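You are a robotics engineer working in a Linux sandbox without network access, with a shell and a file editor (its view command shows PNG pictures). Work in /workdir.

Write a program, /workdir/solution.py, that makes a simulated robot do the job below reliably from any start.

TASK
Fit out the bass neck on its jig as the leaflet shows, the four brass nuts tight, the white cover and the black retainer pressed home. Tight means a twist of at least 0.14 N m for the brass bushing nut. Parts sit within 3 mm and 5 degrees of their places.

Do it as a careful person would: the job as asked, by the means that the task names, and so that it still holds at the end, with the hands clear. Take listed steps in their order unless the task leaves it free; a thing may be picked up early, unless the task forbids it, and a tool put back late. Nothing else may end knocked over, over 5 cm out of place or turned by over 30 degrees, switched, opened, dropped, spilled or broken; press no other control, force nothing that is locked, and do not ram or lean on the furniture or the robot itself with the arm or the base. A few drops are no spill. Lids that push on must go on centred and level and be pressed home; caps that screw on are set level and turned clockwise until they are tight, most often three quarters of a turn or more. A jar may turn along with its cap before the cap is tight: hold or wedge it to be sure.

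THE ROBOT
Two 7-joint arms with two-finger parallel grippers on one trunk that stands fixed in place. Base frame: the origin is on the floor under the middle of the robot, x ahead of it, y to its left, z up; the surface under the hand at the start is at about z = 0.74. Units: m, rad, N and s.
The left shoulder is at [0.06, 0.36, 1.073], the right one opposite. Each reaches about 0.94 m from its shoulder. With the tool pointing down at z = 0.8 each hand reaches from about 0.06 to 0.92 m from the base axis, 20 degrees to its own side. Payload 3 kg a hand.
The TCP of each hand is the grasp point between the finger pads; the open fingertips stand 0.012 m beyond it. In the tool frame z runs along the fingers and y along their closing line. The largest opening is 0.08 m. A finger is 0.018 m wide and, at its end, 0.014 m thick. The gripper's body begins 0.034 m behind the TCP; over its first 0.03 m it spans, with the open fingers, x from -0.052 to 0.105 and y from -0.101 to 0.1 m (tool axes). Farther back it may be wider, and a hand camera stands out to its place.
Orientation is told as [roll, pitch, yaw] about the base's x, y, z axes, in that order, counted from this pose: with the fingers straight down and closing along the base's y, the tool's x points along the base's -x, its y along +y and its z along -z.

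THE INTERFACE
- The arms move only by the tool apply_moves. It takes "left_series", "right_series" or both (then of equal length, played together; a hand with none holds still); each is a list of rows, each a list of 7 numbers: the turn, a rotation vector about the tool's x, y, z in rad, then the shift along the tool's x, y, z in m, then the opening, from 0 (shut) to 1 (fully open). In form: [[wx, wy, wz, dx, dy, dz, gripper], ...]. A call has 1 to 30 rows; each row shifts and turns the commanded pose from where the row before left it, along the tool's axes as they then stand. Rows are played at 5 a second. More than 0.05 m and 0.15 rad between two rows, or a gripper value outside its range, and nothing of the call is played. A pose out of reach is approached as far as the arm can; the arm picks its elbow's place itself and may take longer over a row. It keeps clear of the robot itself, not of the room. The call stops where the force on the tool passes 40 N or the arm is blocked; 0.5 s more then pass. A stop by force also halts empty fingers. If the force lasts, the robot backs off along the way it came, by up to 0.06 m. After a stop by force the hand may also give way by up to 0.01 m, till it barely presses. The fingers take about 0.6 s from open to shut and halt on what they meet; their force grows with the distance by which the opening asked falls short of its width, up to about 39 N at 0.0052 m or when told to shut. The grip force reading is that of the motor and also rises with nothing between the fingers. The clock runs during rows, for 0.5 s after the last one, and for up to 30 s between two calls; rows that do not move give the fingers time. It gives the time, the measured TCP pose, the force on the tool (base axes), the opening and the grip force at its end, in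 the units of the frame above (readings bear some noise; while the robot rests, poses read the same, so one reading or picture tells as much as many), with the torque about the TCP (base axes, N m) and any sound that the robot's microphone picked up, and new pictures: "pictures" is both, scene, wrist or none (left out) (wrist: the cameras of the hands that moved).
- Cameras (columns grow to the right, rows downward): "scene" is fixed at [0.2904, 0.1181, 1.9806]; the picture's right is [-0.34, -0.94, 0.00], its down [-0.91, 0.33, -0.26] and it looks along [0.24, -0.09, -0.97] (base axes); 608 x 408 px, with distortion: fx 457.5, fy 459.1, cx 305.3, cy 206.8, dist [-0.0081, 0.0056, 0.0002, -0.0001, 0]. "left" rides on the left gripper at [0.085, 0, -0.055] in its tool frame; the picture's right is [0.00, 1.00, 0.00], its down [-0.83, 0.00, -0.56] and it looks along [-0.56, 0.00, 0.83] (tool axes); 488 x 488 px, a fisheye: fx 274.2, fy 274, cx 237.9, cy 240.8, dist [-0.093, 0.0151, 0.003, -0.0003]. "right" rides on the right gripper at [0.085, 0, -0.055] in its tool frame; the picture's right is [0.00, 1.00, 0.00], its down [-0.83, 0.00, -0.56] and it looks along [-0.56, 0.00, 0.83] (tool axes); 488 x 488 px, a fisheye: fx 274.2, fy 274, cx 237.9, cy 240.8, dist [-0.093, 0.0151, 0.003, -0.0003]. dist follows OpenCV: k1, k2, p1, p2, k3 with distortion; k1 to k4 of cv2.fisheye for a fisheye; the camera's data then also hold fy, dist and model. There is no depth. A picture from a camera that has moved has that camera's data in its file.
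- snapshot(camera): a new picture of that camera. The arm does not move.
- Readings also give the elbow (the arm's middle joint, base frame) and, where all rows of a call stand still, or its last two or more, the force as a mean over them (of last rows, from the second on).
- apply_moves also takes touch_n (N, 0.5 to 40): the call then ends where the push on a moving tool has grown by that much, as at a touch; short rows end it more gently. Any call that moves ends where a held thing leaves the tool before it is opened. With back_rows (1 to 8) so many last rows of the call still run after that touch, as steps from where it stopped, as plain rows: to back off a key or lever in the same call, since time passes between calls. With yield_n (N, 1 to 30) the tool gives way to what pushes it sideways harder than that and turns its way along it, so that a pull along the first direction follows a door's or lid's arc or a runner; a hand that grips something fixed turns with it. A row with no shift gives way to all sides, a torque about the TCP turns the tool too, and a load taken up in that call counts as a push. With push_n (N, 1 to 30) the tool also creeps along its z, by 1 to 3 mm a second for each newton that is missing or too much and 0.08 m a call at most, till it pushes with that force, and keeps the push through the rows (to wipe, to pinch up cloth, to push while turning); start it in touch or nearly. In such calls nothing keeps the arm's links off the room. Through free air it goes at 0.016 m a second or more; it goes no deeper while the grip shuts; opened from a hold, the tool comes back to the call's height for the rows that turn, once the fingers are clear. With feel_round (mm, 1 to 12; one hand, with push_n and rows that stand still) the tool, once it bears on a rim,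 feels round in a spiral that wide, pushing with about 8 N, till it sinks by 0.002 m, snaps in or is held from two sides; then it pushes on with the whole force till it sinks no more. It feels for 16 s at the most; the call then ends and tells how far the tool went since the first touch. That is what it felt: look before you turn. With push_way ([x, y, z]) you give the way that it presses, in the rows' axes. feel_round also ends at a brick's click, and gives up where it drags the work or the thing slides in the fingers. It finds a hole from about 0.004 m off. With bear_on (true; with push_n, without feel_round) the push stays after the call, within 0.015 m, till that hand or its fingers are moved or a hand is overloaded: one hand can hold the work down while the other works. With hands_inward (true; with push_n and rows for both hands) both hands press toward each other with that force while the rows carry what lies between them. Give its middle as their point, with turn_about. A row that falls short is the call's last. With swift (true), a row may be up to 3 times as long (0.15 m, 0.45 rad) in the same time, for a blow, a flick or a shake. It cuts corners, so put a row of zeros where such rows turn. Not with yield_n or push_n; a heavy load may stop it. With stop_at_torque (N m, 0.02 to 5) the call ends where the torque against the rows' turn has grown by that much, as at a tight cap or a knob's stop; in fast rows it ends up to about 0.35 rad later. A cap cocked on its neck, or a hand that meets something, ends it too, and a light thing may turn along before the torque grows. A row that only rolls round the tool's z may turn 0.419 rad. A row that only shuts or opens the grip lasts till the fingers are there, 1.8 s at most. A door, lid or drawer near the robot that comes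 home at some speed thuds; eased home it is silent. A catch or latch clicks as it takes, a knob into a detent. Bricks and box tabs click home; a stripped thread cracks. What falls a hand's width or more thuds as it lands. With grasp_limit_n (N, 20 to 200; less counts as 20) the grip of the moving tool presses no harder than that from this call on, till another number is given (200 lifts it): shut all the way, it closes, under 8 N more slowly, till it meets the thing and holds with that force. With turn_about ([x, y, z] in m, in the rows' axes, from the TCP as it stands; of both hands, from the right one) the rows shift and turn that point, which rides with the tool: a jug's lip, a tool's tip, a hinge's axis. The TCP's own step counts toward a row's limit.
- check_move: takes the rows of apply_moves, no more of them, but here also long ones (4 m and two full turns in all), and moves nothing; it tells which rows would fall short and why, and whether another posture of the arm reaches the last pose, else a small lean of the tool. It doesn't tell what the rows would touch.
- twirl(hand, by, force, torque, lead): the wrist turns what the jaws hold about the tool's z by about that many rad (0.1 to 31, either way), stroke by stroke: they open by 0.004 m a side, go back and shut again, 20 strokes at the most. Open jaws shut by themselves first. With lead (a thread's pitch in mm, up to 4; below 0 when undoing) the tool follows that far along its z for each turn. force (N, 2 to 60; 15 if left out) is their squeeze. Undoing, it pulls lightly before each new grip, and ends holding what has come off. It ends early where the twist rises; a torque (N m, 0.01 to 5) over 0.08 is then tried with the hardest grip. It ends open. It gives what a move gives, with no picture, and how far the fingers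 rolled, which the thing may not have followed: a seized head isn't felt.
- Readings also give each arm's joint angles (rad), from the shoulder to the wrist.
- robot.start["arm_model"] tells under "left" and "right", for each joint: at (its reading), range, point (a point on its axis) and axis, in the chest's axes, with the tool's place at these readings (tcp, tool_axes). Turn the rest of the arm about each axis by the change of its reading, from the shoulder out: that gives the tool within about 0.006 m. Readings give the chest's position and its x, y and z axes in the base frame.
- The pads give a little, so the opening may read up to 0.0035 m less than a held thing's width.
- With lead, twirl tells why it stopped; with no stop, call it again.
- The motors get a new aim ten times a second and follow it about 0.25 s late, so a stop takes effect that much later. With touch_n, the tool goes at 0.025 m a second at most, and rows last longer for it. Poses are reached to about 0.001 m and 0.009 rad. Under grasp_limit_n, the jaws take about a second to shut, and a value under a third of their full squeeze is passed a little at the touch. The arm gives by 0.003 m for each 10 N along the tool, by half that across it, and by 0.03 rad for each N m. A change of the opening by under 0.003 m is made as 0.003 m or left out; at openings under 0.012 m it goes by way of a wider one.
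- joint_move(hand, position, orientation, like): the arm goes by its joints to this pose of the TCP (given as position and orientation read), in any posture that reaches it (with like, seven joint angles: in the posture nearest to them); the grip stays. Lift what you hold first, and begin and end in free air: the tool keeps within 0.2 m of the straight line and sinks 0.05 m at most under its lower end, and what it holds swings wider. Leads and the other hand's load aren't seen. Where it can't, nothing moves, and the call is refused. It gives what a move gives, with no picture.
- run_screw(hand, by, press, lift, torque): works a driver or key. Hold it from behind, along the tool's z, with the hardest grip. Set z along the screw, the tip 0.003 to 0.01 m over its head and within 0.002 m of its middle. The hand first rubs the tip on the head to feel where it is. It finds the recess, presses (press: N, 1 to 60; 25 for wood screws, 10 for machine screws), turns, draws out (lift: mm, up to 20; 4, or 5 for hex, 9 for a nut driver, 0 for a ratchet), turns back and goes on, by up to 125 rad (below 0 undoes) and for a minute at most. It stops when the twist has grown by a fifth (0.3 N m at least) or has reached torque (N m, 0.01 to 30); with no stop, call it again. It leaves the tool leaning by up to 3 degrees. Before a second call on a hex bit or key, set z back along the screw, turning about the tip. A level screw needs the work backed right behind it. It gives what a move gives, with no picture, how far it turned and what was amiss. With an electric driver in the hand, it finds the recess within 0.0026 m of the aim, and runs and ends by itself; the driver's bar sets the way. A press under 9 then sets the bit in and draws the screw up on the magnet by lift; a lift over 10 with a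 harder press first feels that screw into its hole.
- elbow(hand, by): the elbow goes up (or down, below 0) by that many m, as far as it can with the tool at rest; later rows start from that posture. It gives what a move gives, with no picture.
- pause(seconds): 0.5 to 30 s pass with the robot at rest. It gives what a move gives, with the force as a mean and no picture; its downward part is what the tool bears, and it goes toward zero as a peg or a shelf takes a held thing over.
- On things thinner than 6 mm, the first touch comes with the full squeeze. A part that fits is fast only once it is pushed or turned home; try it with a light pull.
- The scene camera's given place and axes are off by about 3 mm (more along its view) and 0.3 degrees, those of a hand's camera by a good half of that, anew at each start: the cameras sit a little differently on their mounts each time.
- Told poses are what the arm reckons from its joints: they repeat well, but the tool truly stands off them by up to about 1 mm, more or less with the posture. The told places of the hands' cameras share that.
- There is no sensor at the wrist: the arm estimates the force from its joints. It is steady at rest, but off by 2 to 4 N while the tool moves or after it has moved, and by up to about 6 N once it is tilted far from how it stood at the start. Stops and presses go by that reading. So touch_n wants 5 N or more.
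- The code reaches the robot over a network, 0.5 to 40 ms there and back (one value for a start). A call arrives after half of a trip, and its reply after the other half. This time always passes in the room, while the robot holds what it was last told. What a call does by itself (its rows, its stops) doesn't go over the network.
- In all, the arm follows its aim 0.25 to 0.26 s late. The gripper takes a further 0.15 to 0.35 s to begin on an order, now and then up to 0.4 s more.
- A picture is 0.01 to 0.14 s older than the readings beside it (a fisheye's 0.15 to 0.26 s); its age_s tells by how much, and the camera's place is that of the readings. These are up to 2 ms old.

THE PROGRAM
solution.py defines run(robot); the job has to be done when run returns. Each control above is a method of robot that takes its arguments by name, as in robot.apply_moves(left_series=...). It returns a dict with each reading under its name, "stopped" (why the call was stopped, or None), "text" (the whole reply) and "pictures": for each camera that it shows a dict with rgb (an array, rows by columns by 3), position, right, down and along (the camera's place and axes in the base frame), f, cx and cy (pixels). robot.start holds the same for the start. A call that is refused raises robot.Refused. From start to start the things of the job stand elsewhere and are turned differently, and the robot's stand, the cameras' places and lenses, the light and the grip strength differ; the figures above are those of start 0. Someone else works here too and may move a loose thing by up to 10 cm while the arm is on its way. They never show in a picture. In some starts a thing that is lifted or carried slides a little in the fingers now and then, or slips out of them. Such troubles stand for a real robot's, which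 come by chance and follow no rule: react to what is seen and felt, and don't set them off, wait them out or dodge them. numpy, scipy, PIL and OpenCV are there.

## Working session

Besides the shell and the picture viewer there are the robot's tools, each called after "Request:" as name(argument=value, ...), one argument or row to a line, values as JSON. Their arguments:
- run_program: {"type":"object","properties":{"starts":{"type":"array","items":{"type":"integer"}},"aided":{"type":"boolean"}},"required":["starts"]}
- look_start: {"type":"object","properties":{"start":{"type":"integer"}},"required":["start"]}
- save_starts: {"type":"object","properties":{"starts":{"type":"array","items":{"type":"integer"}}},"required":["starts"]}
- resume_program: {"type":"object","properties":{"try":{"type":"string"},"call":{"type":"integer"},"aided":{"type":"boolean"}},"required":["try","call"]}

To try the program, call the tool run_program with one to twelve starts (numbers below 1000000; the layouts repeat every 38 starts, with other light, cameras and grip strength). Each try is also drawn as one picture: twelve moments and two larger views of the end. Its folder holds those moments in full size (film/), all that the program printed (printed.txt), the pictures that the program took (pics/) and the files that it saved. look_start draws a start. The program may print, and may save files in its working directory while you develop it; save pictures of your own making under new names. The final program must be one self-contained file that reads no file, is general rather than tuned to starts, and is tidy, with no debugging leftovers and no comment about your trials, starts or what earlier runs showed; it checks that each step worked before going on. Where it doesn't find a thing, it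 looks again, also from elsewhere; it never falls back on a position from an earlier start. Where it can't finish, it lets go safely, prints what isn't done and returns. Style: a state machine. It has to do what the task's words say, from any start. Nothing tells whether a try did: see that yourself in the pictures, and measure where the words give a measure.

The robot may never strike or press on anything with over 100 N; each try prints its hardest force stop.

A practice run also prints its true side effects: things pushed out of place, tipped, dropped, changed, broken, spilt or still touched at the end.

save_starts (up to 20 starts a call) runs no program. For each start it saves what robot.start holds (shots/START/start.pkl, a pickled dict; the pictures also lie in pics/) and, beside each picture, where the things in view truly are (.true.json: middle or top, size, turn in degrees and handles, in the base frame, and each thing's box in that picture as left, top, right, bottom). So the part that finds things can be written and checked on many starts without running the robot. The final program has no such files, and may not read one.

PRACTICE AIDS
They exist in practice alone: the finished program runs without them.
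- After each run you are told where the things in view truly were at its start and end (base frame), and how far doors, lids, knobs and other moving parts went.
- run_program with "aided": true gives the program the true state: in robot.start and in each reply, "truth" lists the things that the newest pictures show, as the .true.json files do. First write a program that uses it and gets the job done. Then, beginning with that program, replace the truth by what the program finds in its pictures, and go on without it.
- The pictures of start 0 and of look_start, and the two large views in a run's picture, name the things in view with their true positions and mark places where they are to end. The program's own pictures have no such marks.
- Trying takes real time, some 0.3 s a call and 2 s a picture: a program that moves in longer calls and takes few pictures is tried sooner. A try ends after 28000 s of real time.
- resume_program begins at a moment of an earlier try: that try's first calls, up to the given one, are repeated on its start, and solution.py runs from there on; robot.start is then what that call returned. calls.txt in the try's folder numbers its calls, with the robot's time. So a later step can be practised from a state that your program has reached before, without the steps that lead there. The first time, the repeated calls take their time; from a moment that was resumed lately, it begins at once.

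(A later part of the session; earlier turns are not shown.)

```bash
cd /workdir && cat src/h_bench.py; cat dev/q11.py dev/q13.py dev/q17.py dev/r1.py
```

```text
# ---------------------------------------------------------------- what is known of the bench

FASTENED = (NUTS, RETAINERS, COVERS)


class Part:
    """A thing of the kit and where it is."""

    def __init__(self, kind, place):
        self.kind, self.place = kind, place

    @property
    def middle(self):
        return middle_of(self.kind, self.place)


class Seat:
    """Where a part is to be put (mm): on the jig for machine heads and the neck, on the neck for the rest."""

    def __init__(self, kind, x, y, z, yaw=0.0):
        self.kind, self.local = kind, pose(np.array([x, y, z]) * MM, yaw=yaw)
        self.part, self.fastened = None, False


def likenesses(kind):
    """The poses in a part's own frame that it may take just as well in its seat."""
    turns = [pose(yaw=yaw) for yaw in np.radians(range(0, 360, 15 if kind.period < 180 else kind.period))]
    flip = pose(2 * kind.shape.middle, turn([math.pi, 0, 0]))
    return turns + [one @ flip for one in turns if kind in (WASHERS, NUTS)]


class Bench:
    """The fixed things, the loose parts and the seats. failures holds the spots at which steps went wrong."""

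    def __init__(self, jig, leaflet):
        self.jig, self.leaflet, self.board, self.corner, self.neck = jig, leaflet, None, None, None
        self.loose, self.last_seen, self.failures, self.passed_over = [], {}, [], []
        self.seats = [Seat(HEADS, x, y, (POCKET_FLOOR - PLATE_TOP) / MM, math.copysign(math.pi / 2, y)) for x, y in POSTS]
        self.seats += [Seat(NECKS, 0, 0, (HEAD_TOP - PLATE_TOP) / MM)]
        self.seats += [Seat(kind, x, y, z) for kind, z in ((WASHERS, 0.5), (NUTS, 2)) for x, y in POSTS]
        self.seats += [Seat(BONES, SLOT_X, 0, SLOT_FLOOR, math.pi / 2), Seat(RETAINERS, 0, 0, -8),
                       Seat(COVERS, COVER_X, 0, -6.7)]

    def place_of(self, seat):
        return (self.jig if seat.kind in (HEADS, NECKS) else self.neck.place) @ seat.local

    def goals(self, seat):
        """The poses at which a part may be let go at its seat."""
        place = shifted(self.place_of(seat), UP * SEATING[seat.kind].release * MM)
        return [place @ likeness for likeness in likenesses(seat.kind)]

    def open_seats(self, kind):
        return [seat for seat in self.seats if seat.kind is kind and not seat.part]

    def lying(self, kind):
        return [part for part in self.loose if part.kind is kind]

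    def missing(self):
        """How many parts of each kind are neither seated nor known to lie about."""
        counts = {kind: len(self.open_seats(kind)) - len(self.lying(kind)) for kind in KINDS}
        return {kind: count for kind, count in counts.items() if count > 0}

    def sits_in(self, part, seat):
        """Whether the part lies as it should in the seat; a nut, or a part still to be pressed, may stand higher."""
        higher = {NUTS: 8.5, RETAINERS: 4.5, COVERS: 4.5}.get(part.kind, 2) * MM
        for likeness in likenesses(part.kind):
            off = inverse(self.place_of(seat) @ likeness) @ part.place
            height = (part.middle - middle_of(part.kind, self.place_of(seat)))[2]
            if np.linalg.norm(off[:2, 3]) < 2.5 * MM and height < higher and tilt_of(off) < 0.14 and abs(yaw_of(off)) < 0.14:
                return True
        return False

    def enter(self, part):
        """Books a part that was seen, as seated or as loose."""
        seat = next((seat for seat in self.open_seats(part.kind) if self.sits_in(part, seat)), None)
        if seat:
            seat.part = part
        else:
            self.loose.append(part)

    def strike_off(self, part):
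        """Forgets a loose part, all but the place where it was."""
        self.loose.remove(part)
        self.last_seen[part.kind] = part.place

    def unseat(self, seat):
        """Books the part in the seat as loose."""
        self.loose.append(seat.part)
        seat.part = None

    def shift_board(self, place):
        """Books a new place for the board and for the parts on it."""
        for part in self.loose:
            if (np.abs(apply(inverse(self.board), part.middle)) <= BOARD.corners.max(0))[:2].all():
                part.place = place @ inverse(self.board) @ part.place
        self.board = place

    def note_failure(self, spot):
        """A loose part at which three steps have failed may be a false sighting: the search passes over it for a while."""
        self.failures.append(spot)
        for part in list(self.loose):
            if sum(np.linalg.norm((part.middle - one)[:2]) < 8 * MM for one in self.failures) > 2:
                self.loose.remove(part)
                self.passed_over.append(part)

    def is_done(self, kind):
        return all(seat.part and (seat.fastened or kind not in FASTENED) for seat in self.seats if seat.kind is kind)

    def terrain(self, without=None, foreseen=False):
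        """The map of all that is known, but for one part; if foreseen, with the machine heads and the neck on the jig."""
        terrain = Terrain()
        things = [(JIG_BASE, self.jig, WOOD), (PLATE_RIBS, self.jig, PAINT), (CRADLE, self.jig, CLUTTER)]
        things += [(LEAFLET, self.leaflet, CLUTTER)] + [(BOARD, self.board, WOOD)] * (self.board is not None)
        if foreseen:
            things += [(seat.kind.shape, self.place_of(seat), CLUTTER) for seat in self.seats if seat.kind in (HEADS, NECKS)]
        elif self.neck and self.neck is not without:
            things += [(NECK, self.neck.place, CLUTTER if self.open_seats(NECKS) else (LACQUER, FRETS, FRETS))]
        for part in self.loose + [seat.part for seat in self.seats if seat.part]:
            if part is not without and part is not self.neck and not (foreseen and part.kind is HEADS):
                things += [(part.kind.shape, part.place, CLUTTER)]
        for thing in things:
            terrain.add(*thing)
        return terrain

    def bears(self, spot):
        """Whether the spot lies well within the table's edges."""
        return (spot[:2] > self.corner + 30 * MM).all()

    def around(self, spot, radius):
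        """The plan of the table round the spot."""
        low, high = np.maximum(spot[:2] - radius, self.corner + 8 * MM), np.maximum(spot[:2], self.corner) + radius
        return Plan(low, high, 1.5 * MM)

    def free_spots(self, part):
        """Some roomy spots on the table in front of the jig that will stay free."""
        now, later = self.terrain(part).height, self.terrain(part, foreseen=True).height
        spots = Plan(self.corner + 40 * MM, self.jig[:2, 3] + [0.1, 0.4], 15 * MM).flat.reshape(-1, 2)
        cost = np.linalg.norm(spots - [0.45, self.jig[1, 3] - 0.05], axis=1)
        for free, enough in ((np.maximum(now, later) < TABLE + MM, 55), (later < TABLE + 38 * MM, 115)):
            room = cv2.distanceTransform(free.astype(np.uint8), cv2.DIST_L2, 5)[Terrain.cells(spots)]
            cost += np.maximum(1 - room / enough, 0) * 2
        chosen = []
        for _ in range(3):
            chosen.append(spots[cost.argmin()])
            cost[np.linalg.norm(spots - chosen[-1], axis=1) < 50 * MM] = np.inf
        return chosen

    def resting_places(self, part, up=UP, lean=0.0):
        """Poses in which the part could be set down on a free spot with that direction of its own up, or leaning from it."""
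        widest = 60 if part.kind is COVERS and up is UP else 180
        yaws = yaw_of(self.jig) + np.radians(range(-widest, widest + 1, 30))
        leans = [turn(lean * way) for way in np.array([(1, 0, 0), (-1, 0, 0), (0, 1, 0), (0, -1, 0)])[:4 if lean else 1]]
        return [standing(part.kind, spot, turn(UP * yaw) @ leant @ turn_onto(up, UP))
                for spot, yaw, leant in itertools.product(self.free_spots(part), yaws, leans)]


# ---------------------------------------------------------------- plans for one part

# How a part gets on: the pick, the put (with the other hand if it is passed on), and the seat or None for a free spot.
Move = collections.namedtuple("Move", "cost part pick put seat")
# How a part is dragged out of a tight place: by which hand, from which pose of its shut fingers on the part, how far.
Drag = collections.namedtuple("Drag", "cost part hand tool shift")


class Planner:
    """Finds the hands and grips by which parts get to their seats, if need be by way of the table or the other hand."""

    def __init__(self, hands, bench, failed=()):
        self.hands, self.bench, self.failed = hands, bench, failed

    def shunned(self, part):
        return [tool for tool in self.failed if np.linalg.norm(tool[:3, 3] - part.middle) < 40 * MM]

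    def picks(self, part, room):
        """The holds in which the part can be picked up. The neck is for the left hand, so that the arms need not cross."""
        hands = [hand for hand in self.hands if hand.side == "left" or part.kind is not NECKS]
        found = [hold for hand in hands for hold in holds(hand, grips_of(part.kind), [part.place], room, self.shunned(part))]
        return sorted(found, key=lambda hold: hold.cost)

    def to_seat(self, parts, seat):
        """The best move that takes one of the parts straight to the seat, or None."""
        moves = []
        for part in parts:
            room = Room(self.bench.terrain(part))
            found = best_carry(self.picks(part, room), self.bench.goals(seat), room, True)
            moves += [Move(found[0], part, *found[1:], seat)] if found else []
            if found and found[0] < 0.9:
                break
        return min(moves, key=lambda move: move.cost, default=None)

    def aside(self, part, picks, room):
        """The best move that stands the part up on a free spot, or None."""
        moves = []
        for share in (0, 0.5, 1) if SWAY[part.kind] else (0,):
            found = best_carry(picks, self.bench.resting_places(part, lean=share * SWAY[part.kind]), room, False)
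            moves += [Move(found[0] + 0.4 * share, part, *found[1:], None)] if found else []
        return min(moves, key=lambda move: move.cost, default=None)

    def whole_cost(self, move, room, seat):
        """What it takes to get the part to the seat if this move comes first."""
        cost = move.cost + 1.5 * (move.put.hand is not move.pick.hand)
        if move.seat:
            return cost
        kind, place = move.part.kind, move.put.place
        stood = Part(kind, standing(kind, middle_of(kind, place), turn_onto(place[:3, 2], UP) @ place[:3, :3]))
        onward = best_carry(self.picks(stood, room), self.bench.goals(seat), room, True)
        return cost + 0.8 + (onward[0] if onward else 10)

    def as_it_lies(self, part, picks, room):
        """The best move that lays the part on a free spot, shifted or turned but on the same side as now, or None."""
        places = self.bench.resting_places(part, part.kind.nearest_rest(part.place))
        places = [place for place in places if (np.array(gap(place, part.place)) > (0.06, 0.7)).any()]
        found = best_carry(picks, places, room, False)
        return found and Move(found[0], part, *found[1:], None)

    def passed_on(self, part, picks, room, seat):
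        """The best move by which one hand passes the part to the other for the seat or a free spot, or None."""
        grips = [grip for grip in grips_of(part.kind) if grip.fitting]
        for goals, goal in ((self.bench.goals(seat), seat), (self.bench.resting_places(part), None)):
            found = best_handover(picks, sorted((put for hand in self.hands for put in holds(hand, grips, goals, room)),
                                                key=lambda put: put.cost))
            if found:
                return Move(found[0], part, *found[1:], goal)
        return None

    def presses(self, part, room, slanting):
        """The poses at which the shut fingers can press on the part, and their costs. Level fingertips hold it best.

        If slanting, the hand also leans to its side and presses with a finger's corner, on a long part toward an end.
        """
        top = np.r_[part.middle[:2], apply(part.place, part.kind.shape.points)[:, 2].max()]
        ranges = range(0, 360, 15), np.arange(-4, 5) * 12.6, [0], (0, -6, 6), [0]
        if slanting:
            ends = (0, -8, 8) if part.kind in (COVERS, BONES) else (0,)
            ranges = range(0, 360, 5), range(-60, 61, 3), (-18, -12, 12, 18), [0], ends
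        choices = np.array(list(itertools.product(*ranges)))
        yaw, pitch, _, side, end = choices.T
        tools = np.tile(np.eye(4), (len(choices), 1, 1))
        tools[:, :3, :3] = Rotation.from_euler("ZYX", choices[:, :3], degrees=True).as_matrix() @ FINGERS_DOWN
        lowest = np.c_[np.sign(tools[:, 2, :2].round(6)) * [-9, -14], np.full(len(tools), 12)]
        aside = side[:, None] * turn(UP * np.radians(yaw)[:, None])[:, :, 0] + end[:, None] * part.place[:3, 0]
        tools[:, :3, 3] = top + (aside - np.einsum("nij,nj->ni", tools[:, :3, :3], lowest)) * MM
        costs = (pitch != 0) + 0.05 * np.abs(side + end) + distrust(tools, self.shunned(part))
        worth = costs + np.min([hand.strain(tools) for hand in self.hands], 0)
        worth[np.isfinite(worth)] += np.where(np.isfinite(room.crowding(tools[np.isfinite(worth)], 0)), 0, np.inf)
        best = np.argsort(worth)[:min(np.isfinite(worth).sum(), 650)]
        return tools[best], costs[best]

    def dragged(self, part, room, slanting=False):
        """The best way to drag the part along the bench to where it can be gripped, or None. Narrow parts go lengthwise."""
        (tools, tolls), drags = self.presses(part, room, slanting), []
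        sunk_now = max(sunk(part.kind, part.place, room.terrain), 0)
        for angle in yaw_of(self.bench.jig) + np.radians(range(0, 360, 15)) if len(tools) else ():
            way = np.array([math.cos(angle), math.sin(angle), 0])
            costs, tipping = np.zeros((2, len(tools))), abs(way @ part.place[:3, 1]) * (part.kind in (COVERS, BONES))
            for step in range(21):
                shift = step * 8 * MM * way
                place, moved = shifted(part.place, shift), pose(shift) @ tools
                costs = np.maximum(costs, [hand.strain(moved) + tolls for hand in self.hands])
                open_to = np.isfinite(costs).any(0)
                costs[:, open_to] += np.where(np.isfinite(room.crowding(moved[open_to], 0)), 0, np.inf)
                blocked = sunk(part.kind, place, room.terrain) > sunk_now + MM or not self.bench.bears(part.middle + shift)
                if blocked or np.isinf(costs.min()):
                    break
                trial = step in (2, 3, 6, 10, 15, 20)
                picks = self.picks(Part(part.kind, settled(part.kind, place, room.terrain)), room) if trial else []
                if picks:
                    hand, tool = np.unravel_index(costs.argmin(), costs.shape)
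                    fall = max(room.terrain.under(part.middle) - room.terrain.under(part.middle + shift), 0)
                    cost = costs.min() + picks[0].cost + tipping + 0.06 * step + fall / (15 * MM)
                    drags.append(Drag(cost, part, self.hands[hand], tools[tool], shift))
                    if picks[0].cost < 1:
                        break
        return min(drags, key=lambda drag: drag.cost, default=None)

    def next_move(self, parts, seat):
        """The move that best brings one of the parts nearer to the seat, or None."""
        direct = self.to_seat(parts, seat)
        if direct and direct.cost < 3:
            return direct
        for part in [direct.part] if direct else parts:
            room = Room(self.bench.terrain(part))
            picks = self.picks(part, room)
            moves = filter(None, (direct, self.aside(part, picks, room), self.passed_on(part, picks, room, seat)))
            move = min(moves, key=lambda move: self.whole_cost(move, room, seat), default=None)
            move = move or self.as_it_lies(part, picks, room) or self.dragged(part, room) or self.dragged(part, room, True)
            if move:
                return move
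        return None

    def clearing_move(self):
        """A move for a part that would be hard to get at once the machine heads and the neck are on the jig, or None."""
        for part in self.bench.loose:
            if abs(apply(inverse(self.bench.jig), part.middle)[1]) < 0.16:
                room, future = Room(self.bench.terrain(part)), Room(self.bench.terrain(part, foreseen=True))
                points = apply(part.place, part.kind.shape.points)
                overhung = future.grown(4).at(points) > np.maximum(room.grown(4).at(points), points[:, 2])
                later = [] if overhung.any() else self.picks(part, future)
                if later and later[0].cost < 1.5:
                    continue
                picks = self.picks(part, room)
                if not later or picks and later[0].cost > picks[0].cost + 1:
                    move = self.aside(part, picks, room) or self.as_it_lies(part, picks, room)
                    move = move or not later and self.dragged(part, room)
                    if move:
                        return move
        return None
from r1 import *
run='027_start27'
for i in (0,1):
    job=state(run,'COVER',i); b=job.fitter.bench; part=b.lying(COVERS)[0]
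    print(fmt(part.place), 'up in part', part.place[2,:3].round(2), 'in board', (apply(inverse(b.board),part.middle)*1e3).round(), np.degrees(yaw_of(inverse(b.board)@part.place)))
    pl=job.planner; room=Room(b.terrain(part)); picks=pl.picks(part,room); print(len(picks),[(round(h.cost,1),h.grip.width) for h in picks[:3]])
    t,c=pl.presses(part,room); print('presses',len(t)); print('drag',pl.dragged(part,room))
fs=sorted(glob.glob(f'/workdir/runs/{run}/p0*.pkl')); ns=[int(os.path.basename(f)[1:5]) for f in fs]
ims=[]
for n in [n for n in ns if 372<n<=391]:
    p=pic(run,n); ims+=[zoom(p,part.middle,.05,300,[(COVER,part.place)])]
show(ims,3)
from r1 import *
import time
run='029_start73'
job=state(run,'COVER',0); b=job.fitter.bench; part=b.lying(COVERS)[0]; P0=part.place
pl=job.planner; h=pl.hands[0]
for d in ([0,0,0],[2,0,0],[-1,-1,0],[1,3,0],[4,4,0],[0,-10,0],[0,-20,0]):
    part.place=shifted(P0,np.array(d)*MM); room=Room(b.terrain(part)); t=time.time()
    T,c=pl.presses(part,room,True); st=h.strain(T); 
    print(d,len(T),[(round(math.degrees(yaw_of(T[i,:3,:3]@FINGERS_DOWN))),round(math.degrees(math.acos(-T[i,2,2]))),round(h.spare_reach(T[i])*1e3)) for i in np.where(np.isfinite(st))[0]][:8])
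    for sl in (False,True):
        m=pl.dragged(part,room,sl); print('  ',m and (round(m.cost,1),m.shift.round(3),round(math.degrees(yaw_of(m.tool[:3,:3]@FINGERS_DOWN)))),round(time.time()-t))
from r1 import *
import json,time,sys
runs=[os.path.basename(os.path.dirname(f)) for f in sorted(glob.glob('/workdir/runs/02[3-9]*/state_*_CLEAR.pkl'))]
runs=sorted(set(runs))[int(sys.argv[1])::2]
for run in runs:
    try: job=state(run,'CLEAR',0)
    except Exception as e: print(run,'no state',repr(e)[:60]); continue
    b=job.fitter.bench; mount=job.fitter.rig.right.mount
    fs=[f for f in sorted(glob.glob(f'/workdir/runs/{run}/p00*_right.pkl'))][1:12]
    pics=[P(f,mount) for f in fs]
    lay=int(run.split('start')[1])%38
    W=np.array([t['centre'] for t in json.load(open(f'/workdir/shots/{lay}/pics/000_scene.true.json'))['things'] if 'washer' in t['name']])
    def err(T): return ((apply(T,[0,-55*MM,0])-W.mean(0))[:2]*1e3).round(0).tolist()
    tones,_=WHOLE_BENCH.blend(pics,BOARD_TOP)
    bes=apply(inverse(b.jig), np.dstack([WHOLE_BENCH.flat, tones[..., 0]]))[..., 0] > 85 * MM
    places = WHOLE_BENCH.patch(bes & (tones[..., 1] > 0.35) & (tones[..., 2] > -0.15), 3 * MM, 21 * MM)
    rough=frame_round(places,BOARD_TOP); V=nearest(pics,rough[:3,3],5); t=time.time()
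    size=np.sort(cv2.minAreaRect((places/MM).astype(np.float32))[1]).round()
    F=[fit(BOARD,g,V,slack(6,0,0,3),(10,8,6,4,3,2,1.5)) for r in (rough,rough@pose(yaw=math.pi)) for g in [r]+beside(r)]
    old=max(F[0],F[7],key=lambda f:f.support); best=max(F,key=lambda f:f.support)
    wrong=max([f.support for f in F if gap(f.place,best.place)[0]>3*MM or gap(f.place,best.place)[1]>1],default=0)
    print(run,len(W),size,'rough',min(err(rough),err(rough@pose(yaw=math.pi)),key=np.linalg.norm),'old',err(old.place),round(old.support,2),'best',err(best.place),round(best.support,2),'wrong',round(wrong,2),f'{time.time()-t:.0f}s',flush=True)
from lib import *
import re
def trace(run): return open(f'/workdir/runs/{run}/trace.txt').read().split('\n')
def pic(run,n): return P(glob.glob(f'/workdir/runs/{run}/p{n:04d}_*.pkl')[0])
def calls(run,pat): return [int(l[1:].split()[0]) for l in trace(run) if re.search(pat,l) and l.startswith('[')]
class _R: pass
def state(run,tag,i=0):
    f=sorted(glob.glob(f'/workdir/runs/{run}/state_*_{tag}.pkl'))[i]
    class U(pickle.Unpickler):
        def persistent_load(s,p): return _R() if p[0]=='robot' else State[p[1]] if p[0]=='state' else globals()[p[1]]
    return U(open(f,'rb')).load()[1]
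def mmdeg(s): return f"{(s[:3]*1e3).round(2).tolist()} {np.degrees(s[3:]).round(2).tolist()}"
def rel(a,b):
    T=inverse(a)@b; return mmdeg(np.r_[T[:3,3],turn_vector(T)])
```

```bash
cd /workdir && cat src/i_skills.py
```

```text
# ---------------------------------------------------------------- looking about

# The heights (mm) above their final places at which parts may stand in their seats.
HEIGHTS = {WASHERS: (0, 2), NUTS: (0, 3, 6), RETAINERS: (0, 2), COVERS: (0.5, 2)}
# The share of its edges that has to show for a part to count as seated; less will do once it was felt to be fast.
PROOF = {HEADS: 0.46, WASHERS: 0.4, NUTS: 0.5, BONES: 0.6, RETAINERS: 0.5, COVERS: 0.55}


def calibration_views(hand, spot):
    views = ((0, 0.3, 0.17), (-1.57, 0.2, 0.15), (-2.6, 0, 0.17), (1.2, 0.2, 0.15), (0, -0.1, 0.15))
    return [camera_on(spot, distance, yaw * hand.sign, pitch) for yaw, pitch, distance in views]


def survey_views(spot):
    views = ((-0.1, 0.05, 0), (-0.1, -0.15, 0), (-0.1, -0.35, 0), (0.12, -0.35, 1.6), (0.12, -0.17, 2.6), (0.1, 0.03, 2.6))
    return [camera_on(np.r_[spot[:2] + [x, y], TABLE], 0.26, yaw, 0.35) for x, y, yaw in views]


class Scout:
    """Moves the hands about above the bench and keeps what is known of it up to date.

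    doubt is the spot to look at if the step in hand fails.
    """

    def __init__(self, rig):
        self.rig, self.bench, self.doubt, self.vain_searches = rig, None, None, 0

    def travel(self, hand, target, room=None, load=NO_LOAD):
        """Takes the hand and the points of its load over everything to the target. A cramped arm starts afresh."""
        room, speed = room or Room(self.bench.terrain()), 0.15 if len(load) else 0.24
        arrived = hand.follow(room.route(hand, target, load), speed)
        if not arrived and not self.rig.reading["stopped"] and (is_small(load) or not len(load)):
            if not hand.follow(room.route(hand, hand.parking, load), speed) and not self.rig.reading["stopped"]:
                raised = shifted(hand.aim, UP * max(1 - hand.aim[2, 3], 0))
                hand.go(hand.drawn_in(raised, 0.1 * np.sign(hand.extent - 0.5)), speed)
            if hand.pose[2, 3] > 0.95:
                hand.unwind()
                arrived = hand.follow(room.route(hand, target, load), speed)
        if not arrived:
            raise Trouble(f"the {hand.side} hand did not get to where it should")

    def park(self, hand, room=None):
        if not hand.is_parked:
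            self.travel(hand, hand.parking, room)
        if hand.is_wound_up:
            hand.unwind()

    def use(self, hand):
        """Gets the other hand out of this one's way, and this one into its usual posture."""
        self.park(self.rig.other(hand))
        if hand.is_wound_up:
            self.park(hand)
        return hand

    def pictures_from(self, hand, tools, room):
        """Pictures from these poses, each moved toward the shoulder or away from it as far as reach and room demand."""
        pictures, hand.opening = [], 0.08
        for tool in tools:
            choices = np.array([hand.drawn_in(tool, by * MM) for by in sorted(range(-60, 300, 5), key=abs)])
            good = (hand.spare_reach(choices) > 20 * MM) & (room.in_free_air(choices, 0.08) > 0)
            if good.any():
                self.travel(hand, choices[good.argmax()], room)
                pictures.append(hand.look())
        return pictures

    def look_at(self, spot, distance, count):
        """Pictures of the spot from so many sides, by the hand that gets there best."""
        room = Room(self.bench.terrain())
        views = {hand: room.viewpoints(hand, spot, distance, count) for hand in self.rig.hands}
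        hand = min(views, key=lambda hand: views[hand][0] + count * hand.is_parked)
        return self.pictures_from(self.use(hand), views[hand][1], room)

    def overview(self, attempt):
        """A picture of each hand from high above, at each attempt from somewhere else."""
        self.rig.go({hand: pose([0.5, 0.125 + 0.275 * hand.sign + 0.03 * attempt, 1.1], pointing(0, 0.15 - 0.1 * attempt))
                     for hand in self.rig.hands})
        return [hand.look() for hand in self.rig.hands]

    def survey(self, attempt):
        """Finds the jig, sets both cameras right by its plate, and finds everything else."""
        overview = self.overview(attempt)
        rough = spot_plate(overview[:1])
        if rough is None:
            raise Trouble("the jig is not in sight")
        self.bench = bench = Bench(rough, find_leaflet(overview, rough))
        room, plates = Room(bench.terrain()), []
        for hand in (self.rig.left, self.rig.right):
            pictures = self.pictures_from(self.use(hand), calibration_views(hand, rough[:3, 3]), room)
            found = calibrate(pictures, rough)
            if found is None:
                raise Trouble("the jig's plate does not show clearly")
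            bench.jig, hand.mount = found
            plates.append(bench.jig[:3, 3])
        if np.linalg.norm(plates[1] - plates[0]) > 3.5 * MM:
            raise Trouble("the two cameras disagree about the jig's place")
        self.rig.left.offset += plates[1] - plates[0]
        overview[0].place = overview[0].told @ hand.mount
        wide = overview[:1] + self.pictures_from(hand, survey_views(bench.jig[:3, 3]), room)
        pictures += wide[1:]
        bench.leaflet, bench.corner = find_leaflet(wide, bench.jig), find_table_corner(wide, bench.jig)
        bench.board, neck = find_board(pictures, bench.jig), find_neck(overview[:1] + pictures)
        if bench.board is None or neck is None:
            raise Trouble("the neck or the parts board is not in sight")
        bench.neck = Part(NECKS, neck)
        self.find_missing(pictures, Plan(bench.corner + 8 * MM, bench.jig[:2, 3] + [0.33, 0.25], 1.5 * MM))

    def examine(self, part, pictures):
        """Books the loose part anew from close up, or strikes it off; the new pictures join the others."""
        close = self.look_at(part.middle, 0.15, 2 + (part.kind is BONES))
        self.bench.strike_off(part)
        terrain = self.bench.terrain()
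        views = close + best_pictures(pictures, part.middle, terrain, 1)
        seen = identify(part.kind, part.middle, views, terrain, True, part.place)
        pictures += close
        if seen.score > LIKELY:
            self.bench.enter(Part(part.kind, seen.place))

    def find_missing(self, pictures, plan, thorough=0):
        """Books the missing parts that the pictures show; doubtful or leaning ones get a closer look."""
        for _ in range(3):
            terrain = self.bench.terrain()
            for part in self.bench.passed_over:
                terrain.add(part.kind.shape, part.place)
            found = find_parts(self.bench.missing(), plan, pictures, terrain, self.bench.last_seen, thorough)
            parts = [Part(seen.kind, seen.place) for seen in found]
            self.bench.loose += parts
            expected = self.bench.missing()
            for seen, part in zip(found, parts):
                if seen.score < SURE or seen.kind is BONES or not is_level(seen.place):
                    self.examine(part, pictures)
            if self.bench.missing() == expected:
                break

    def seen_in(self, seat, pictures, guesses=()):
        """The part that the pictures show lying as it should in the seat, or None."""
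        kind, place, terrain = seat.kind, self.bench.place_of(seat), self.bench.terrain(seat.part)
        views = best_pictures(pictures, place[:3, 3], terrain, 3)
        guesses = [*guesses] + [shifted(place, UP * height * MM) @ likeness for height in HEIGHTS.get(kind, (0,))
                                for likeness in likenesses(kind)[:4 if kind is NUTS else 1]]
        loose = slack(1.2, 0.5 * len(views), 1.5, 4 * (kind.period > 10))
        fits = [fit(kind.shape, guess, views, loose, (4, 3, 2, 1.5), terrain) for guess in guesses]
        askew = [pose(place[:3, 3] + UP * 2.5 * MM, lean @ place[:3, :3]) for lean in LEANS[:8] if kind is HEADS]
        fits += [fit(kind.shape, guess, views, slack(2, 1.5, 6, 4), (5, 3, 2, 2, 1.5), terrain) for guess in askew]
        fits.sort(key=lambda one: -one.support)
        for seen in fits:
            part, least = Part(kind, seen.place), max(PROOF[kind] - 0.12 * seat.fastened, fits[0].support - 0.06)
            if seen.support > least and self.bench.sits_in(part, seat) and tones_fit(kind, seen.place, views):
                return part
        return None

    def confirm(self, seat, pictures, guesses=()):
        """Makes sure that a part lies in the seat, from these pictures or else from new ones."""
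        self.doubt = self.bench.place_of(seat)[:3, 3]
        seat.part = self.seen_in(seat, pictures, guesses) or self.seen_in(seat, self.look_at(self.doubt, 0.15, 2), guesses)
        if not seat.part:
            seat.fastened, self.bench.last_seen[seat.kind] = False, self.bench.place_of(seat)
            raise Trouble(f"the {seat.kind.name} does not lie in its seat as it should")

    def anchor(self, pictures):
        """Corrects the place of the neck on the jig, if it is there, from pictures taken from several sides."""
        neck = self.bench.neck
        if self.bench.is_done(NECKS):
            place = best_fit(HEAD, [neck.place], pictures, slack(2, 0.3, 0.2, 0.5), 0.4)
            neck.place = neck.place if place is None else place

    def review(self, kinds, along=0):
        """Looks the headstock's place over from three sides, so many mm along it, and the seats of these kinds."""
        pictures = self.look_at(apply(self.bench.jig, [along * MM, 0, HEAD_TOP - PLATE_TOP]), 0.16, 3)
        self.anchor(pictures)
        for seat in self.bench.seats:
            if seat.kind in kinds:
                self.confirm(seat, pictures, [seat.part.place])

    def follow_board(self, pictures):
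        """Finds the parts board anew if the pictures show it. If it has been shifted, the parts on it have gone along."""
        bench, middle = self.bench, self.bench.board[:3, 3]
        views = [picture for picture in nearest(pictures, middle, 3) if np.linalg.norm(picture.eye - middle) < 0.38]
        if len(views) > 1:
            place = fit_board([bench.board], views)
            place = find_board(pictures + self.look_at(middle, 0.25, 3), bench.jig) if place is None else place
            if place is not None and np.abs(apply(place, BOARD.corners) - apply(bench.board, BOARD.corners)).max() > 2 * MM:
                bench.shift_board(place)

    def search_near(self, spot):
        """Takes stock round the spot: of the parts that should lie there, the seats that are due and the missing parts."""
        bench, middle = self.bench, np.r_[np.maximum(spot[:2], self.bench.corner + 60 * MM), TABLE + 20 * MM]
        pictures = self.look_at(middle, 0.22, 3)
        self.follow_board(pictures)
        for part in [part for part in bench.loose if np.abs(part.middle - middle)[:2].max() < 0.15]:
            terrain = bench.terrain(part)
            views = best_pictures(pictures, part.middle, terrain, 3)
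            if views:
                seen, *rivals = (refine(part.kind, guess, views, terrain, part.kind.rests_level(part.place))
                                 for guess in [part.place] + beside(part.place))
                least = max(LIKELY, *(rival.score - 0.06 for rival in rivals))
                if seen.score < least or gap(seen.place, part.place)[0] > 2.5 * MM:
                    bench.strike_off(part)
                elif np.linalg.norm((part.middle - spot)[:2]) < 5 * MM:
                    self.examine(part, pictures)
        due = next((seat.kind for seat in bench.seats if not seat.part), None)
        for seat in bench.open_seats(due):
            if due in bench.missing() and np.linalg.norm((bench.place_of(seat)[:3, 3] - middle)[:2]) < 0.1:
                seat.part = self.seen_in(seat, pictures)
        self.find_missing(pictures, bench.around(middle, 0.16), 5)

    def search_for(self, kind):
        """Looks where such a part was last seen and then over the whole table, patch by patch, till one turns up."""
        bench, lacking = self.bench, self.bench.missing()[kind]
        patches = [bench.jig[:3, 3] + [x, y, 0] for y in (-0.15, -0.38, 0.08, 0.3, 0.52) for x in (-0.13, 0.1)]
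        if kind in bench.last_seen:
            last = middle_of(kind, bench.last_seen[kind])
            patches = [last] + sorted(patches, key=lambda spot: np.linalg.norm(spot - last))
        for spot in patches:
            self.search_near(spot)
            if bench.missing().get(kind, 0) < lacking:
                return
        bench.failures, bench.passed_over = [], []
        self.vain_searches += 1
        raise Trouble(f"a {kind.name} is nowhere to be seen")

    def search_for_neck(self):
        neck = self.bench.neck
        place = find_neck(self.look_at(neck.place[:3, 3], 0.25, 2))
        place = find_neck(self.overview(0)) if place is None else place
        if place is None:
            raise Trouble("the neck is not in sight")
        neck.place = place
        place = best_fit(HEAD, [place], self.look_at(place[:3, 3], 0.16, 2), slack(4, 4, 2, 2), 0.35)
        neck.place = neck.place if place is None else place


# ---------------------------------------------------------------- handling parts

HOVER, LANDING, NUT_FLATS = 42 * MM, 11 * MM, 19 * MM


def backed_off(tool, by):
    return tool @ pose([0, 0, -by])


# How a part may have slipped in the fingers: across them, along them, or swinging. For each the shifts along the tool's
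# x and z (mm) and the turns about its y (degrees) to try, and how far a fit may then go in these three.
SLIPS = [([(x, 0, 0) for x in (-6, -4, -2, 2, 4, 6)], (1.5, 0.3, 1)),
         ([(0, z, 0) for z in (-3, 2, 4, 7, 10)], (0.5, 1.5, 1)),
         ([(0, 0, angle) for angle in (-30, -18, -7, 7, 18, 30)], (0.6, 0.6, 6))]


class Load:
    """A part in a hand.

    held is its pose in the tool's frame, width its width there, origin where it was picked up. felt tells that a touch
    has shown how far down it reaches.
    """

    def __init__(self, hand, part, held, width):
        self.hand, self.part, self.held, self.width = hand, part, held, width
        self.squeezed, self.origin, self.felt = min(hand.width, width), part.place, False

    @property
    def grip(self):
        return Grip(inverse(self.held), self.width, 0, True)

    def is_there(self):
        return self.hand.width > max(self.squeezed - 3.5 * MM, 0.5 * self.squeezed)

    def tool_for(self, place, above=0.0):
        return shifted(place, UP * above) @ inverse(self.held)

    def foot(self, held):
        """The lowest corner of the part, if it were held so, in the tool's frame."""
        corners = apply(held, self.part.kind.shape.corners)
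        return corners[(corners @ self.hand.pose[2, :3]).argmin()]

    def bears_on(self, height):
        """Takes in that a face at that height has stopped the part, unless it is deeper; tells how far off it was."""
        above = apply(self.hand.pose, self.foot(self.held))[2] - height
        if above > -1.5 * MM:
            self.held, self.felt = shifted(self.held, -above * self.hand.pose[2, :3]), True
< truncated lines 281-411 >
        hand.push_down(6, [hand.row()] * 3 + rows)
        part.place = shifted(part.place, (hand.pose - start)[:3, 3] * [1, 1, 0])
        hand.go(shifted(hand.aim, UP * HOVER), 0.1)
        self.examine(part, [hand.look()])
        if any(np.linalg.norm(one.middle - before) < 8 * MM for one in self.bench.lying(part.kind)):
            self.failed.append(start)

    def pass_on(self, taker, grip):
        """Passes the load to the other hand, which takes it in that grip."""
        load, giver, part = self.load, self.load.hand, self.load.part
        ahead = pose([max(self.bench.corner[0] - 0.32, 0), 0, 0])
        waiting = {hand: ahead @ pose([0.44, 0.25 * hand.sign, 1], pointing()) for hand in (giver, taker)}
        given, taken = ahead @ MEETING[giver.side] @ load.held, ahead @ MEETING[taker.side] @ inverse(grip.tool)
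        place = nudged(given, step_between(given, taken) / 2)
        spare = Room(self.bench.terrain(part)).in_free_air([load.tool_for(place), backed_off(place @ grip.tool, 0.12)], 0.05)
        place = shifted(place, UP * max(20 * MM - spare.min(), 0))
        taker.opening = opening_for(grip.width)
        self.carry(waiting[giver])
        self.travel(taker, waiting[taker])
        try:
            if not giver.go(load.tool_for(place), 0.15):
                raise Trouble(f"the {giver.side} hand did not get to the meeting place")
            load.correct(giver.look())
            place = giver.pose @ load.held
            if not taker.follow([backed_off(place @ grip.tool, by) for by in (0.12, 0.04)]):
                raise Trouble(f"the {taker.side} hand did not get to the meeting place")
            self.check_hold()
            part.place = fit(part.kind.shape, place, [taker.look()], slack(1.2, 1.2, 1.5, 1.5), (6, 4, 3, 2, 1.5)).place
            taker.go(backed_off(part.place @ grip.tool, 12 * MM), 0.08)
            if taker.ease_to(part.place @ grip.tool) > 1.5 * MM:
                raise Trouble(f"the fingers were stopped short of the {part.kind.name}")
            self.load = self.grasp(taker, part, grip)
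            giver.set_opening(opening_for(load.width + 3 * MM))
        finally:
            holder = self.load.hand
            for hand in (self.rig.other(holder), holder):
                if hand.aim[2, 2] > -0.9:
                    hand.follow([backed_off(hand.aim, 0.08), waiting[hand]], 0.15)
            self.park(self.rig.other(holder))
        self.check_hold()

    def rid_of_load(self):
        """Sets the load down wherever that can be done in the grip that the hand has."""
        load, hand, part = self.load, self.load.hand, self.load.part
        hand.go(shifted(hand.aim, UP * 25 * MM), 0.05)
        room = Room(self.bench.terrain(part))
        for lean, up in itertools.product((0, 0.3, 0.6, 0.9), part.kind.rests):
            places = [load.origin] if part.kind is NECKS else self.bench.resting_places(part, up, lean)
            puts = holds(hand, [load.grip], [shifted(place, UP * (3 + 10 * lean) * MM) for place in places], room)
            if puts:
                self.carry(load.tool_for(puts[0].place, HOVER))
                break
        hand.ease_to(shifted(hand.aim, -UP * 0.15), 6)
        self.let_go()
        if part.kind is not NECKS:
            self.examine(part, [hand.look()])


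# ---------------------------------------------------------------- seating and fastening

THREAD, SIXTH, MOST_STROKES = 1 * MM, math.pi / 3, 16
# The tries at a seat: shifts along the tool's x and y (mm) and a turn about the vertical.
TRIES = [(0, 0, 0), (0, 0, 0), (0.7, 0, 0.025), (-0.7, 0, -0.025), (0, 0, 0),
         (0, 0.6, 0), (0, -0.6, 0), (1.4, 0, 0), (-1.4, 0, 0)]
HAND_SPACE = Shape([(disc(300), 0, 150)], cell=10, spacing=500)


class Fitter(Handler):
    """Puts parts into their seats and fastens them."""

    def drift(self, seat, picture):
        """How far from its booked place the picture shows the plate or headstock with this seat."""
        shape, place = (PLATE, self.bench.jig) if seat.kind is HEADS else (HEAD, self.bench.neck.place)
        terrain = self.bench.terrain(self.load.part)
        seen = fit(shape, place, [picture], slack(1, 0.3, 0.01, 0.1), (4, 3, 2, 1.5), terrain)
        return (seen.place - place)[:3, 3] * (seen.support > 0.45 and seen.count > 100)

    def hover_at_seat(self, seat, goal):
        """Brings the load over its goal and looks at both; gives the goal, or one that now serves better, and its drift."""
        load, hand = self.load, self.load.hand
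        self.carry(load.tool_for(goal, HOVER))
        picture = hand.look()
        load.correct(picture)
        room = Room(self.bench.terrain(load.part))
        if np.isinf(room.crowding(load.tool_for(goal, 3 * MM)[None], load.width)[0]):
            puts = holds(hand, [load.grip], [shifted(one, UP * 3 * MM) for one in self.bench.goals(seat)], room)
            if not puts:
                raise Trouble(f"the {seat.kind.name} lies badly in the fingers")
            goal = shifted(puts[0].place, -UP * 3 * MM)
            self.carry(load.tool_for(goal, HOVER))
        return goal, self.drift(seat, picture)

    def insert(self, seat, goal, attempt):
        """One try at taking the load down to its goal in the seat; tells whether it went in."""
        load, hand, how = self.load, self.load.hand, SEATING[seat.kind]
        x, y, yaw = TRIES[attempt]
        goal = nudged(goal, np.r_[hand.pose[:2, :2] @ [x, y] * MM, 0, UP * yaw])
        face, enough = goal[2, 3] - how.release * MM - seat.local[2, 3], (1.8 if how.pegs else 2.5) * MM

        def still_to_go():
            return middle_of(seat.kind, hand.pose @ load.held)[2] - middle_of(seat.kind, goal)[2]

        if not hand.land(load.tool_for(goal, LANDING - how.release * MM), 0.3 * MM):
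            return False
        hand.ease_to(shifted(hand.aim, -UP * (still_to_go() + 1.2 * MM)), speed=0.006 if how.pegs else 0.025)
        if how.pegs and still_to_go() > enough and load.bears_on(face) > 1.5 * MM:
            return False
        if how.feel and still_to_go() > enough - 0.5 * MM:
            hand.push_down(how.force, [hand.row()] * 3, feel_round=how.feel + attempt // 2)
            load.felt = False
        self.check_hold()
        return -3 * MM < still_to_go() < enough

    def seat_load(self, seat, goal):
        """Takes the load to its goal in the seat and leaves it there."""
        load, hand, self.doubt = self.load, self.load.hand, goal[:3, 3]
        for attempt in range(5 if SEATING[seat.kind].feel else len(TRIES)):
            goal, drift = self.hover_at_seat(seat, goal)
            if self.insert(seat, shifted(goal, drift), attempt):
                break
            hand.go(shifted(hand.aim, UP * 20 * MM), 0.05)
        else:
            raise Trouble(f"the {seat.kind.name} does not go into its seat")
        self.let_go()
        self.bench.strike_off(load.part)
        self.confirm(seat, [hand.look()], [load.part.place])

    def watch_neck(self, spotter):
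        """Brings the spotter's camera to where it sees the headstock, clear of the other hand; gives the room for it."""
        terrain = self.bench.terrain()
        terrain.add(HAND_SPACE, pose(self.rig.other(spotter).pose[:3, 3]))
        room, spotter.opening = Room(terrain), 0.08
        self.travel(spotter, room.viewpoints(spotter, self.bench.neck.place[:3, 3], 0.16, 1)[1][0], room)
        return room

    def sight_neck(self, spotter, guesses):
        """Corrects the neck's place from a new picture."""
        place = best_fit(HEAD, guesses, [spotter.look()], slack(3, 3, 1, 0.7), 0.4)
        if place is None:
            raise Trouble("the neck is not where it should be")
        self.bench.neck.place = place
        if self.load:
            self.load.held = inverse(self.load.hand.pose) @ place

    def seat_neck(self, seat, pick):
        """One hand lays the neck over the posts while the other's camera guides it."""
        bench, neck, hand, spotter = self.bench, self.bench.neck, pick.hand, self.rig.other(pick.hand)
        hand.opening = opening_for(pick.grip.width)
        self.hover_over(self.use(hand), neck, pick.grip.tool)
        room = self.watch_neck(spotter)
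        self.sight_neck(spotter, [neck.place])
        self.park(spotter, room)
        self.lift(hand, neck, pick.grip)
        posts = [one.part.place[:3, 3] - bench.place_of(one)[:3, 3] for one in bench.seats if one.kind is HEADS]
        load, goal = self.load, shifted(bench.place_of(seat), np.mean(posts, 0) * [1, 1, 0])
        self.carry(load.tool_for(goal, 55 * MM))
        neck.place = hand.pose @ load.held
        room = self.watch_neck(spotter)
        self.sight_neck(spotter, [shifted(neck.place, UP * height * MM) for height in (0, -10, 10)])
        for attempt in range(5):
            aside = np.r_[disc(1.6, sides=4)[attempt - 1] * MM * (attempt > 0), 0]
            for above in (46, 28, 26)[2 * (attempt > 0):]:
                hand.go(load.tool_for(shifted(goal, aside), above * MM), 0.05)
                self.sight_neck(spotter, [hand.pose @ load.held])
            hand.go(load.tool_for(shifted(goal, aside), 25 * MM), 0.05)
            hand.go(shifted(hand.aim, -UP * 19 * MM), 0.02)
            self.sight_neck(spotter, [shifted(hand.pose @ load.held, UP * height * MM) for height in (0, 8, 16)])
            if neck.place[2, 3] < goal[2, 3] + 17 * MM:
                break
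        else:
            raise Trouble("the neck does not slip over the posts")
        hand.go(shifted(hand.aim, -UP * 6 * MM), 0.02)
        self.let_go()
        self.park(hand)
        views = [spotter.look()] + self.look_at(goal[:3, 3], 0.16, 2)
        place = best_fit(HEAD, [goal, neck.place], views, slack(2, 2, 1, 0.5), 0.4)
        if place is None or gap(place, goal)[0] > 3 * MM or gap(place, goal)[1] > 0.05:
            raise Trouble("the neck does not lie flat on the machine heads")
        neck.place, seat.part = place, neck

    def upright_at(self, place, yaws, width):
        """The hand and the pose, fingers down and turned by one of the yaws, that serve best at that place."""
        grips = [Grip(pose(axes=pointing(yaw)), width, 0, True) for yaw in yaws]
        room = Room(self.bench.terrain())
        found = [hold._replace(cost=hold.cost + 0.5 * hand.is_parked)
                 for hand in self.rig.hands for hold in holds(hand, grips, [place], room)]
        if not found:
            raise Trouble("neither hand gets there from straight above")
        best = min(found, key=lambda hold: hold.cost)
        return self.use(best.hand), place @ best.grip.tool

    def press_home(self, seat):
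        """Presses on the seated part with the shut fingers, harder if it does not snap in, and makes sure it is down."""
        self.doubt = seat.part.middle
        home = self.bench.place_of(seat) @ pose([0, 0, seat.kind.shape.corners[:, 2].max() + 12 * MM])
        hand, tool = self.upright_at(shifted(home, UP * 6 * MM), (math.pi / 2, -math.pi / 2), 0)
        hand.opening = 0
        self.travel(hand, shifted(tool, UP * 10 * MM))
        if hand.ease_to(shifted(tool, -UP * 7 * MM)) < 6 * MM:
            for force in (22, 28):
                hand.push_down(force, [hand.row()] * 8)
                if snapped := "snap" in self.rig.reading["text"]:
                    break
            seat.fastened = (hand.pose - home)[2, 3] < (2.5 if snapped else 1.5) * MM
        hand.go(shifted(hand.aim, UP * HOVER), 0.1)
        self.confirm(seat, [hand.look()])
        if not seat.fastened:
            self.bench.unseat(seat)
            raise Trouble(f"the {seat.kind.name} is not home")

    def tighten(self, seat):
        """Screws the nut down and makes sure of it. One that has not caught the thread is booked as loose again."""
        self.doubt = seat.part.middle
        hand, tight = self.run_down(seat.part, middle_of(NUTS, self.bench.place_of(seat)))
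        pictures = [hand.look()] + self.look_at(self.doubt, 0.15, 2)
        self.anchor(pictures)
        self.confirm(seat, pictures)
        height = seat.part.middle[2] - middle_of(NUTS, self.bench.place_of(seat))[2]
        seat.fastened = tight and height < 2.5 * MM
        if not tight and height > 4.5 * MM:
            self.bench.unseat(seat)
        elif not seat.fastened:
            raise Trouble("a nut is not down tight")

    def run_down(self, nut, final):
        """Turns the nut stroke by stroke till it forces the fingers apart; tells by which hand, and whether it did."""
        over = np.r_[(nut.middle + final)[:2] / 2, nut.middle[2] + 17.5 * MM]
        flats = math.atan2(nut.place[1, 0], nut.place[0, 0])
        hand, tool = self.upright_at(pose(over, yaw=flats), (np.arange(6) + 1.5) * SIXTH, NUT_FLATS)
        hand.opening = 27 * MM
        self.travel(hand, shifted(tool, UP * 25 * MM))
        if not hand.land(tool, 0.4 * MM) or hand.ease_to(shifted(tool, -UP * 8 * MM)) > 2 * MM:
            raise Trouble("the fingers were stopped short of the nut")
        (low, high), turns = hand.last_joint_range + [0.05, -0.05], 0.0
        for _ in range(MOST_STROKES):
            height = max(nut.middle[2] - final[2] - THREAD * turns, 0)
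            upright = pose(np.r_[over[:2], final[2] + 9.5 * MM + height], pointing(yaw_of(hand.pose[:3, :3] @ FINGERS_DOWN)))
            if gap(hand.pose, upright)[0] > 0.7 * MM:
                hand.go(upright, 0.02)
            hand.roll(-((hand.last_joint - low) // SIXTH) * SIXTH, 0.41)
            hand.set_opening(0, grasp_limit_n=27)
            start, gripped = hand.last_joint, 16 * MM < hand.width < 23 * MM
            tight = gripped and self.stroke(hand, high, height)
            turns += (hand.last_joint - start) / (2 * math.pi)
            hand.set_opening(27 * MM)
            if tight or not gripped or turns > 9:
                break
        hand.go(shifted(hand.aim, UP * HOVER), 0.1, grasp_limit_n=200)
        hand.roll((low + high) / 2 - hand.last_joint, 0.41)
        return hand, tight

    @staticmethod
    def stroke(hand, end, height):
        """Turns the held nut till the last joint is near the end, following the thread down; tells whether the nut is tight.

        Where the twist rises, small steps show whether the nut's corners part the fingers, which takes some 0.25 N m.
        """
        narrowest, probes = hand.width, 0
        step, torque = (0.41, 0.22) if height > 2 * MM else (0.2, 0.17)
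        for _ in range(40):
            angle = end - hand.last_joint
            if angle < 0.5 and not probes or angle < 0.1:
                break
            if probes:
                hand.roll(0.08, 0.04)
                probes -= 1
            elif not hand.roll(angle, step, THREAD * angle / (2 * math.pi) * (height > 0), stop_at_torque=torque):
                probes = 7
            if narrowest < NUT_FLATS + 0.3 * MM and hand.width > narrowest + 0.6 * MM:
                return True
            narrowest = min(narrowest, hand.width)
        return False
```

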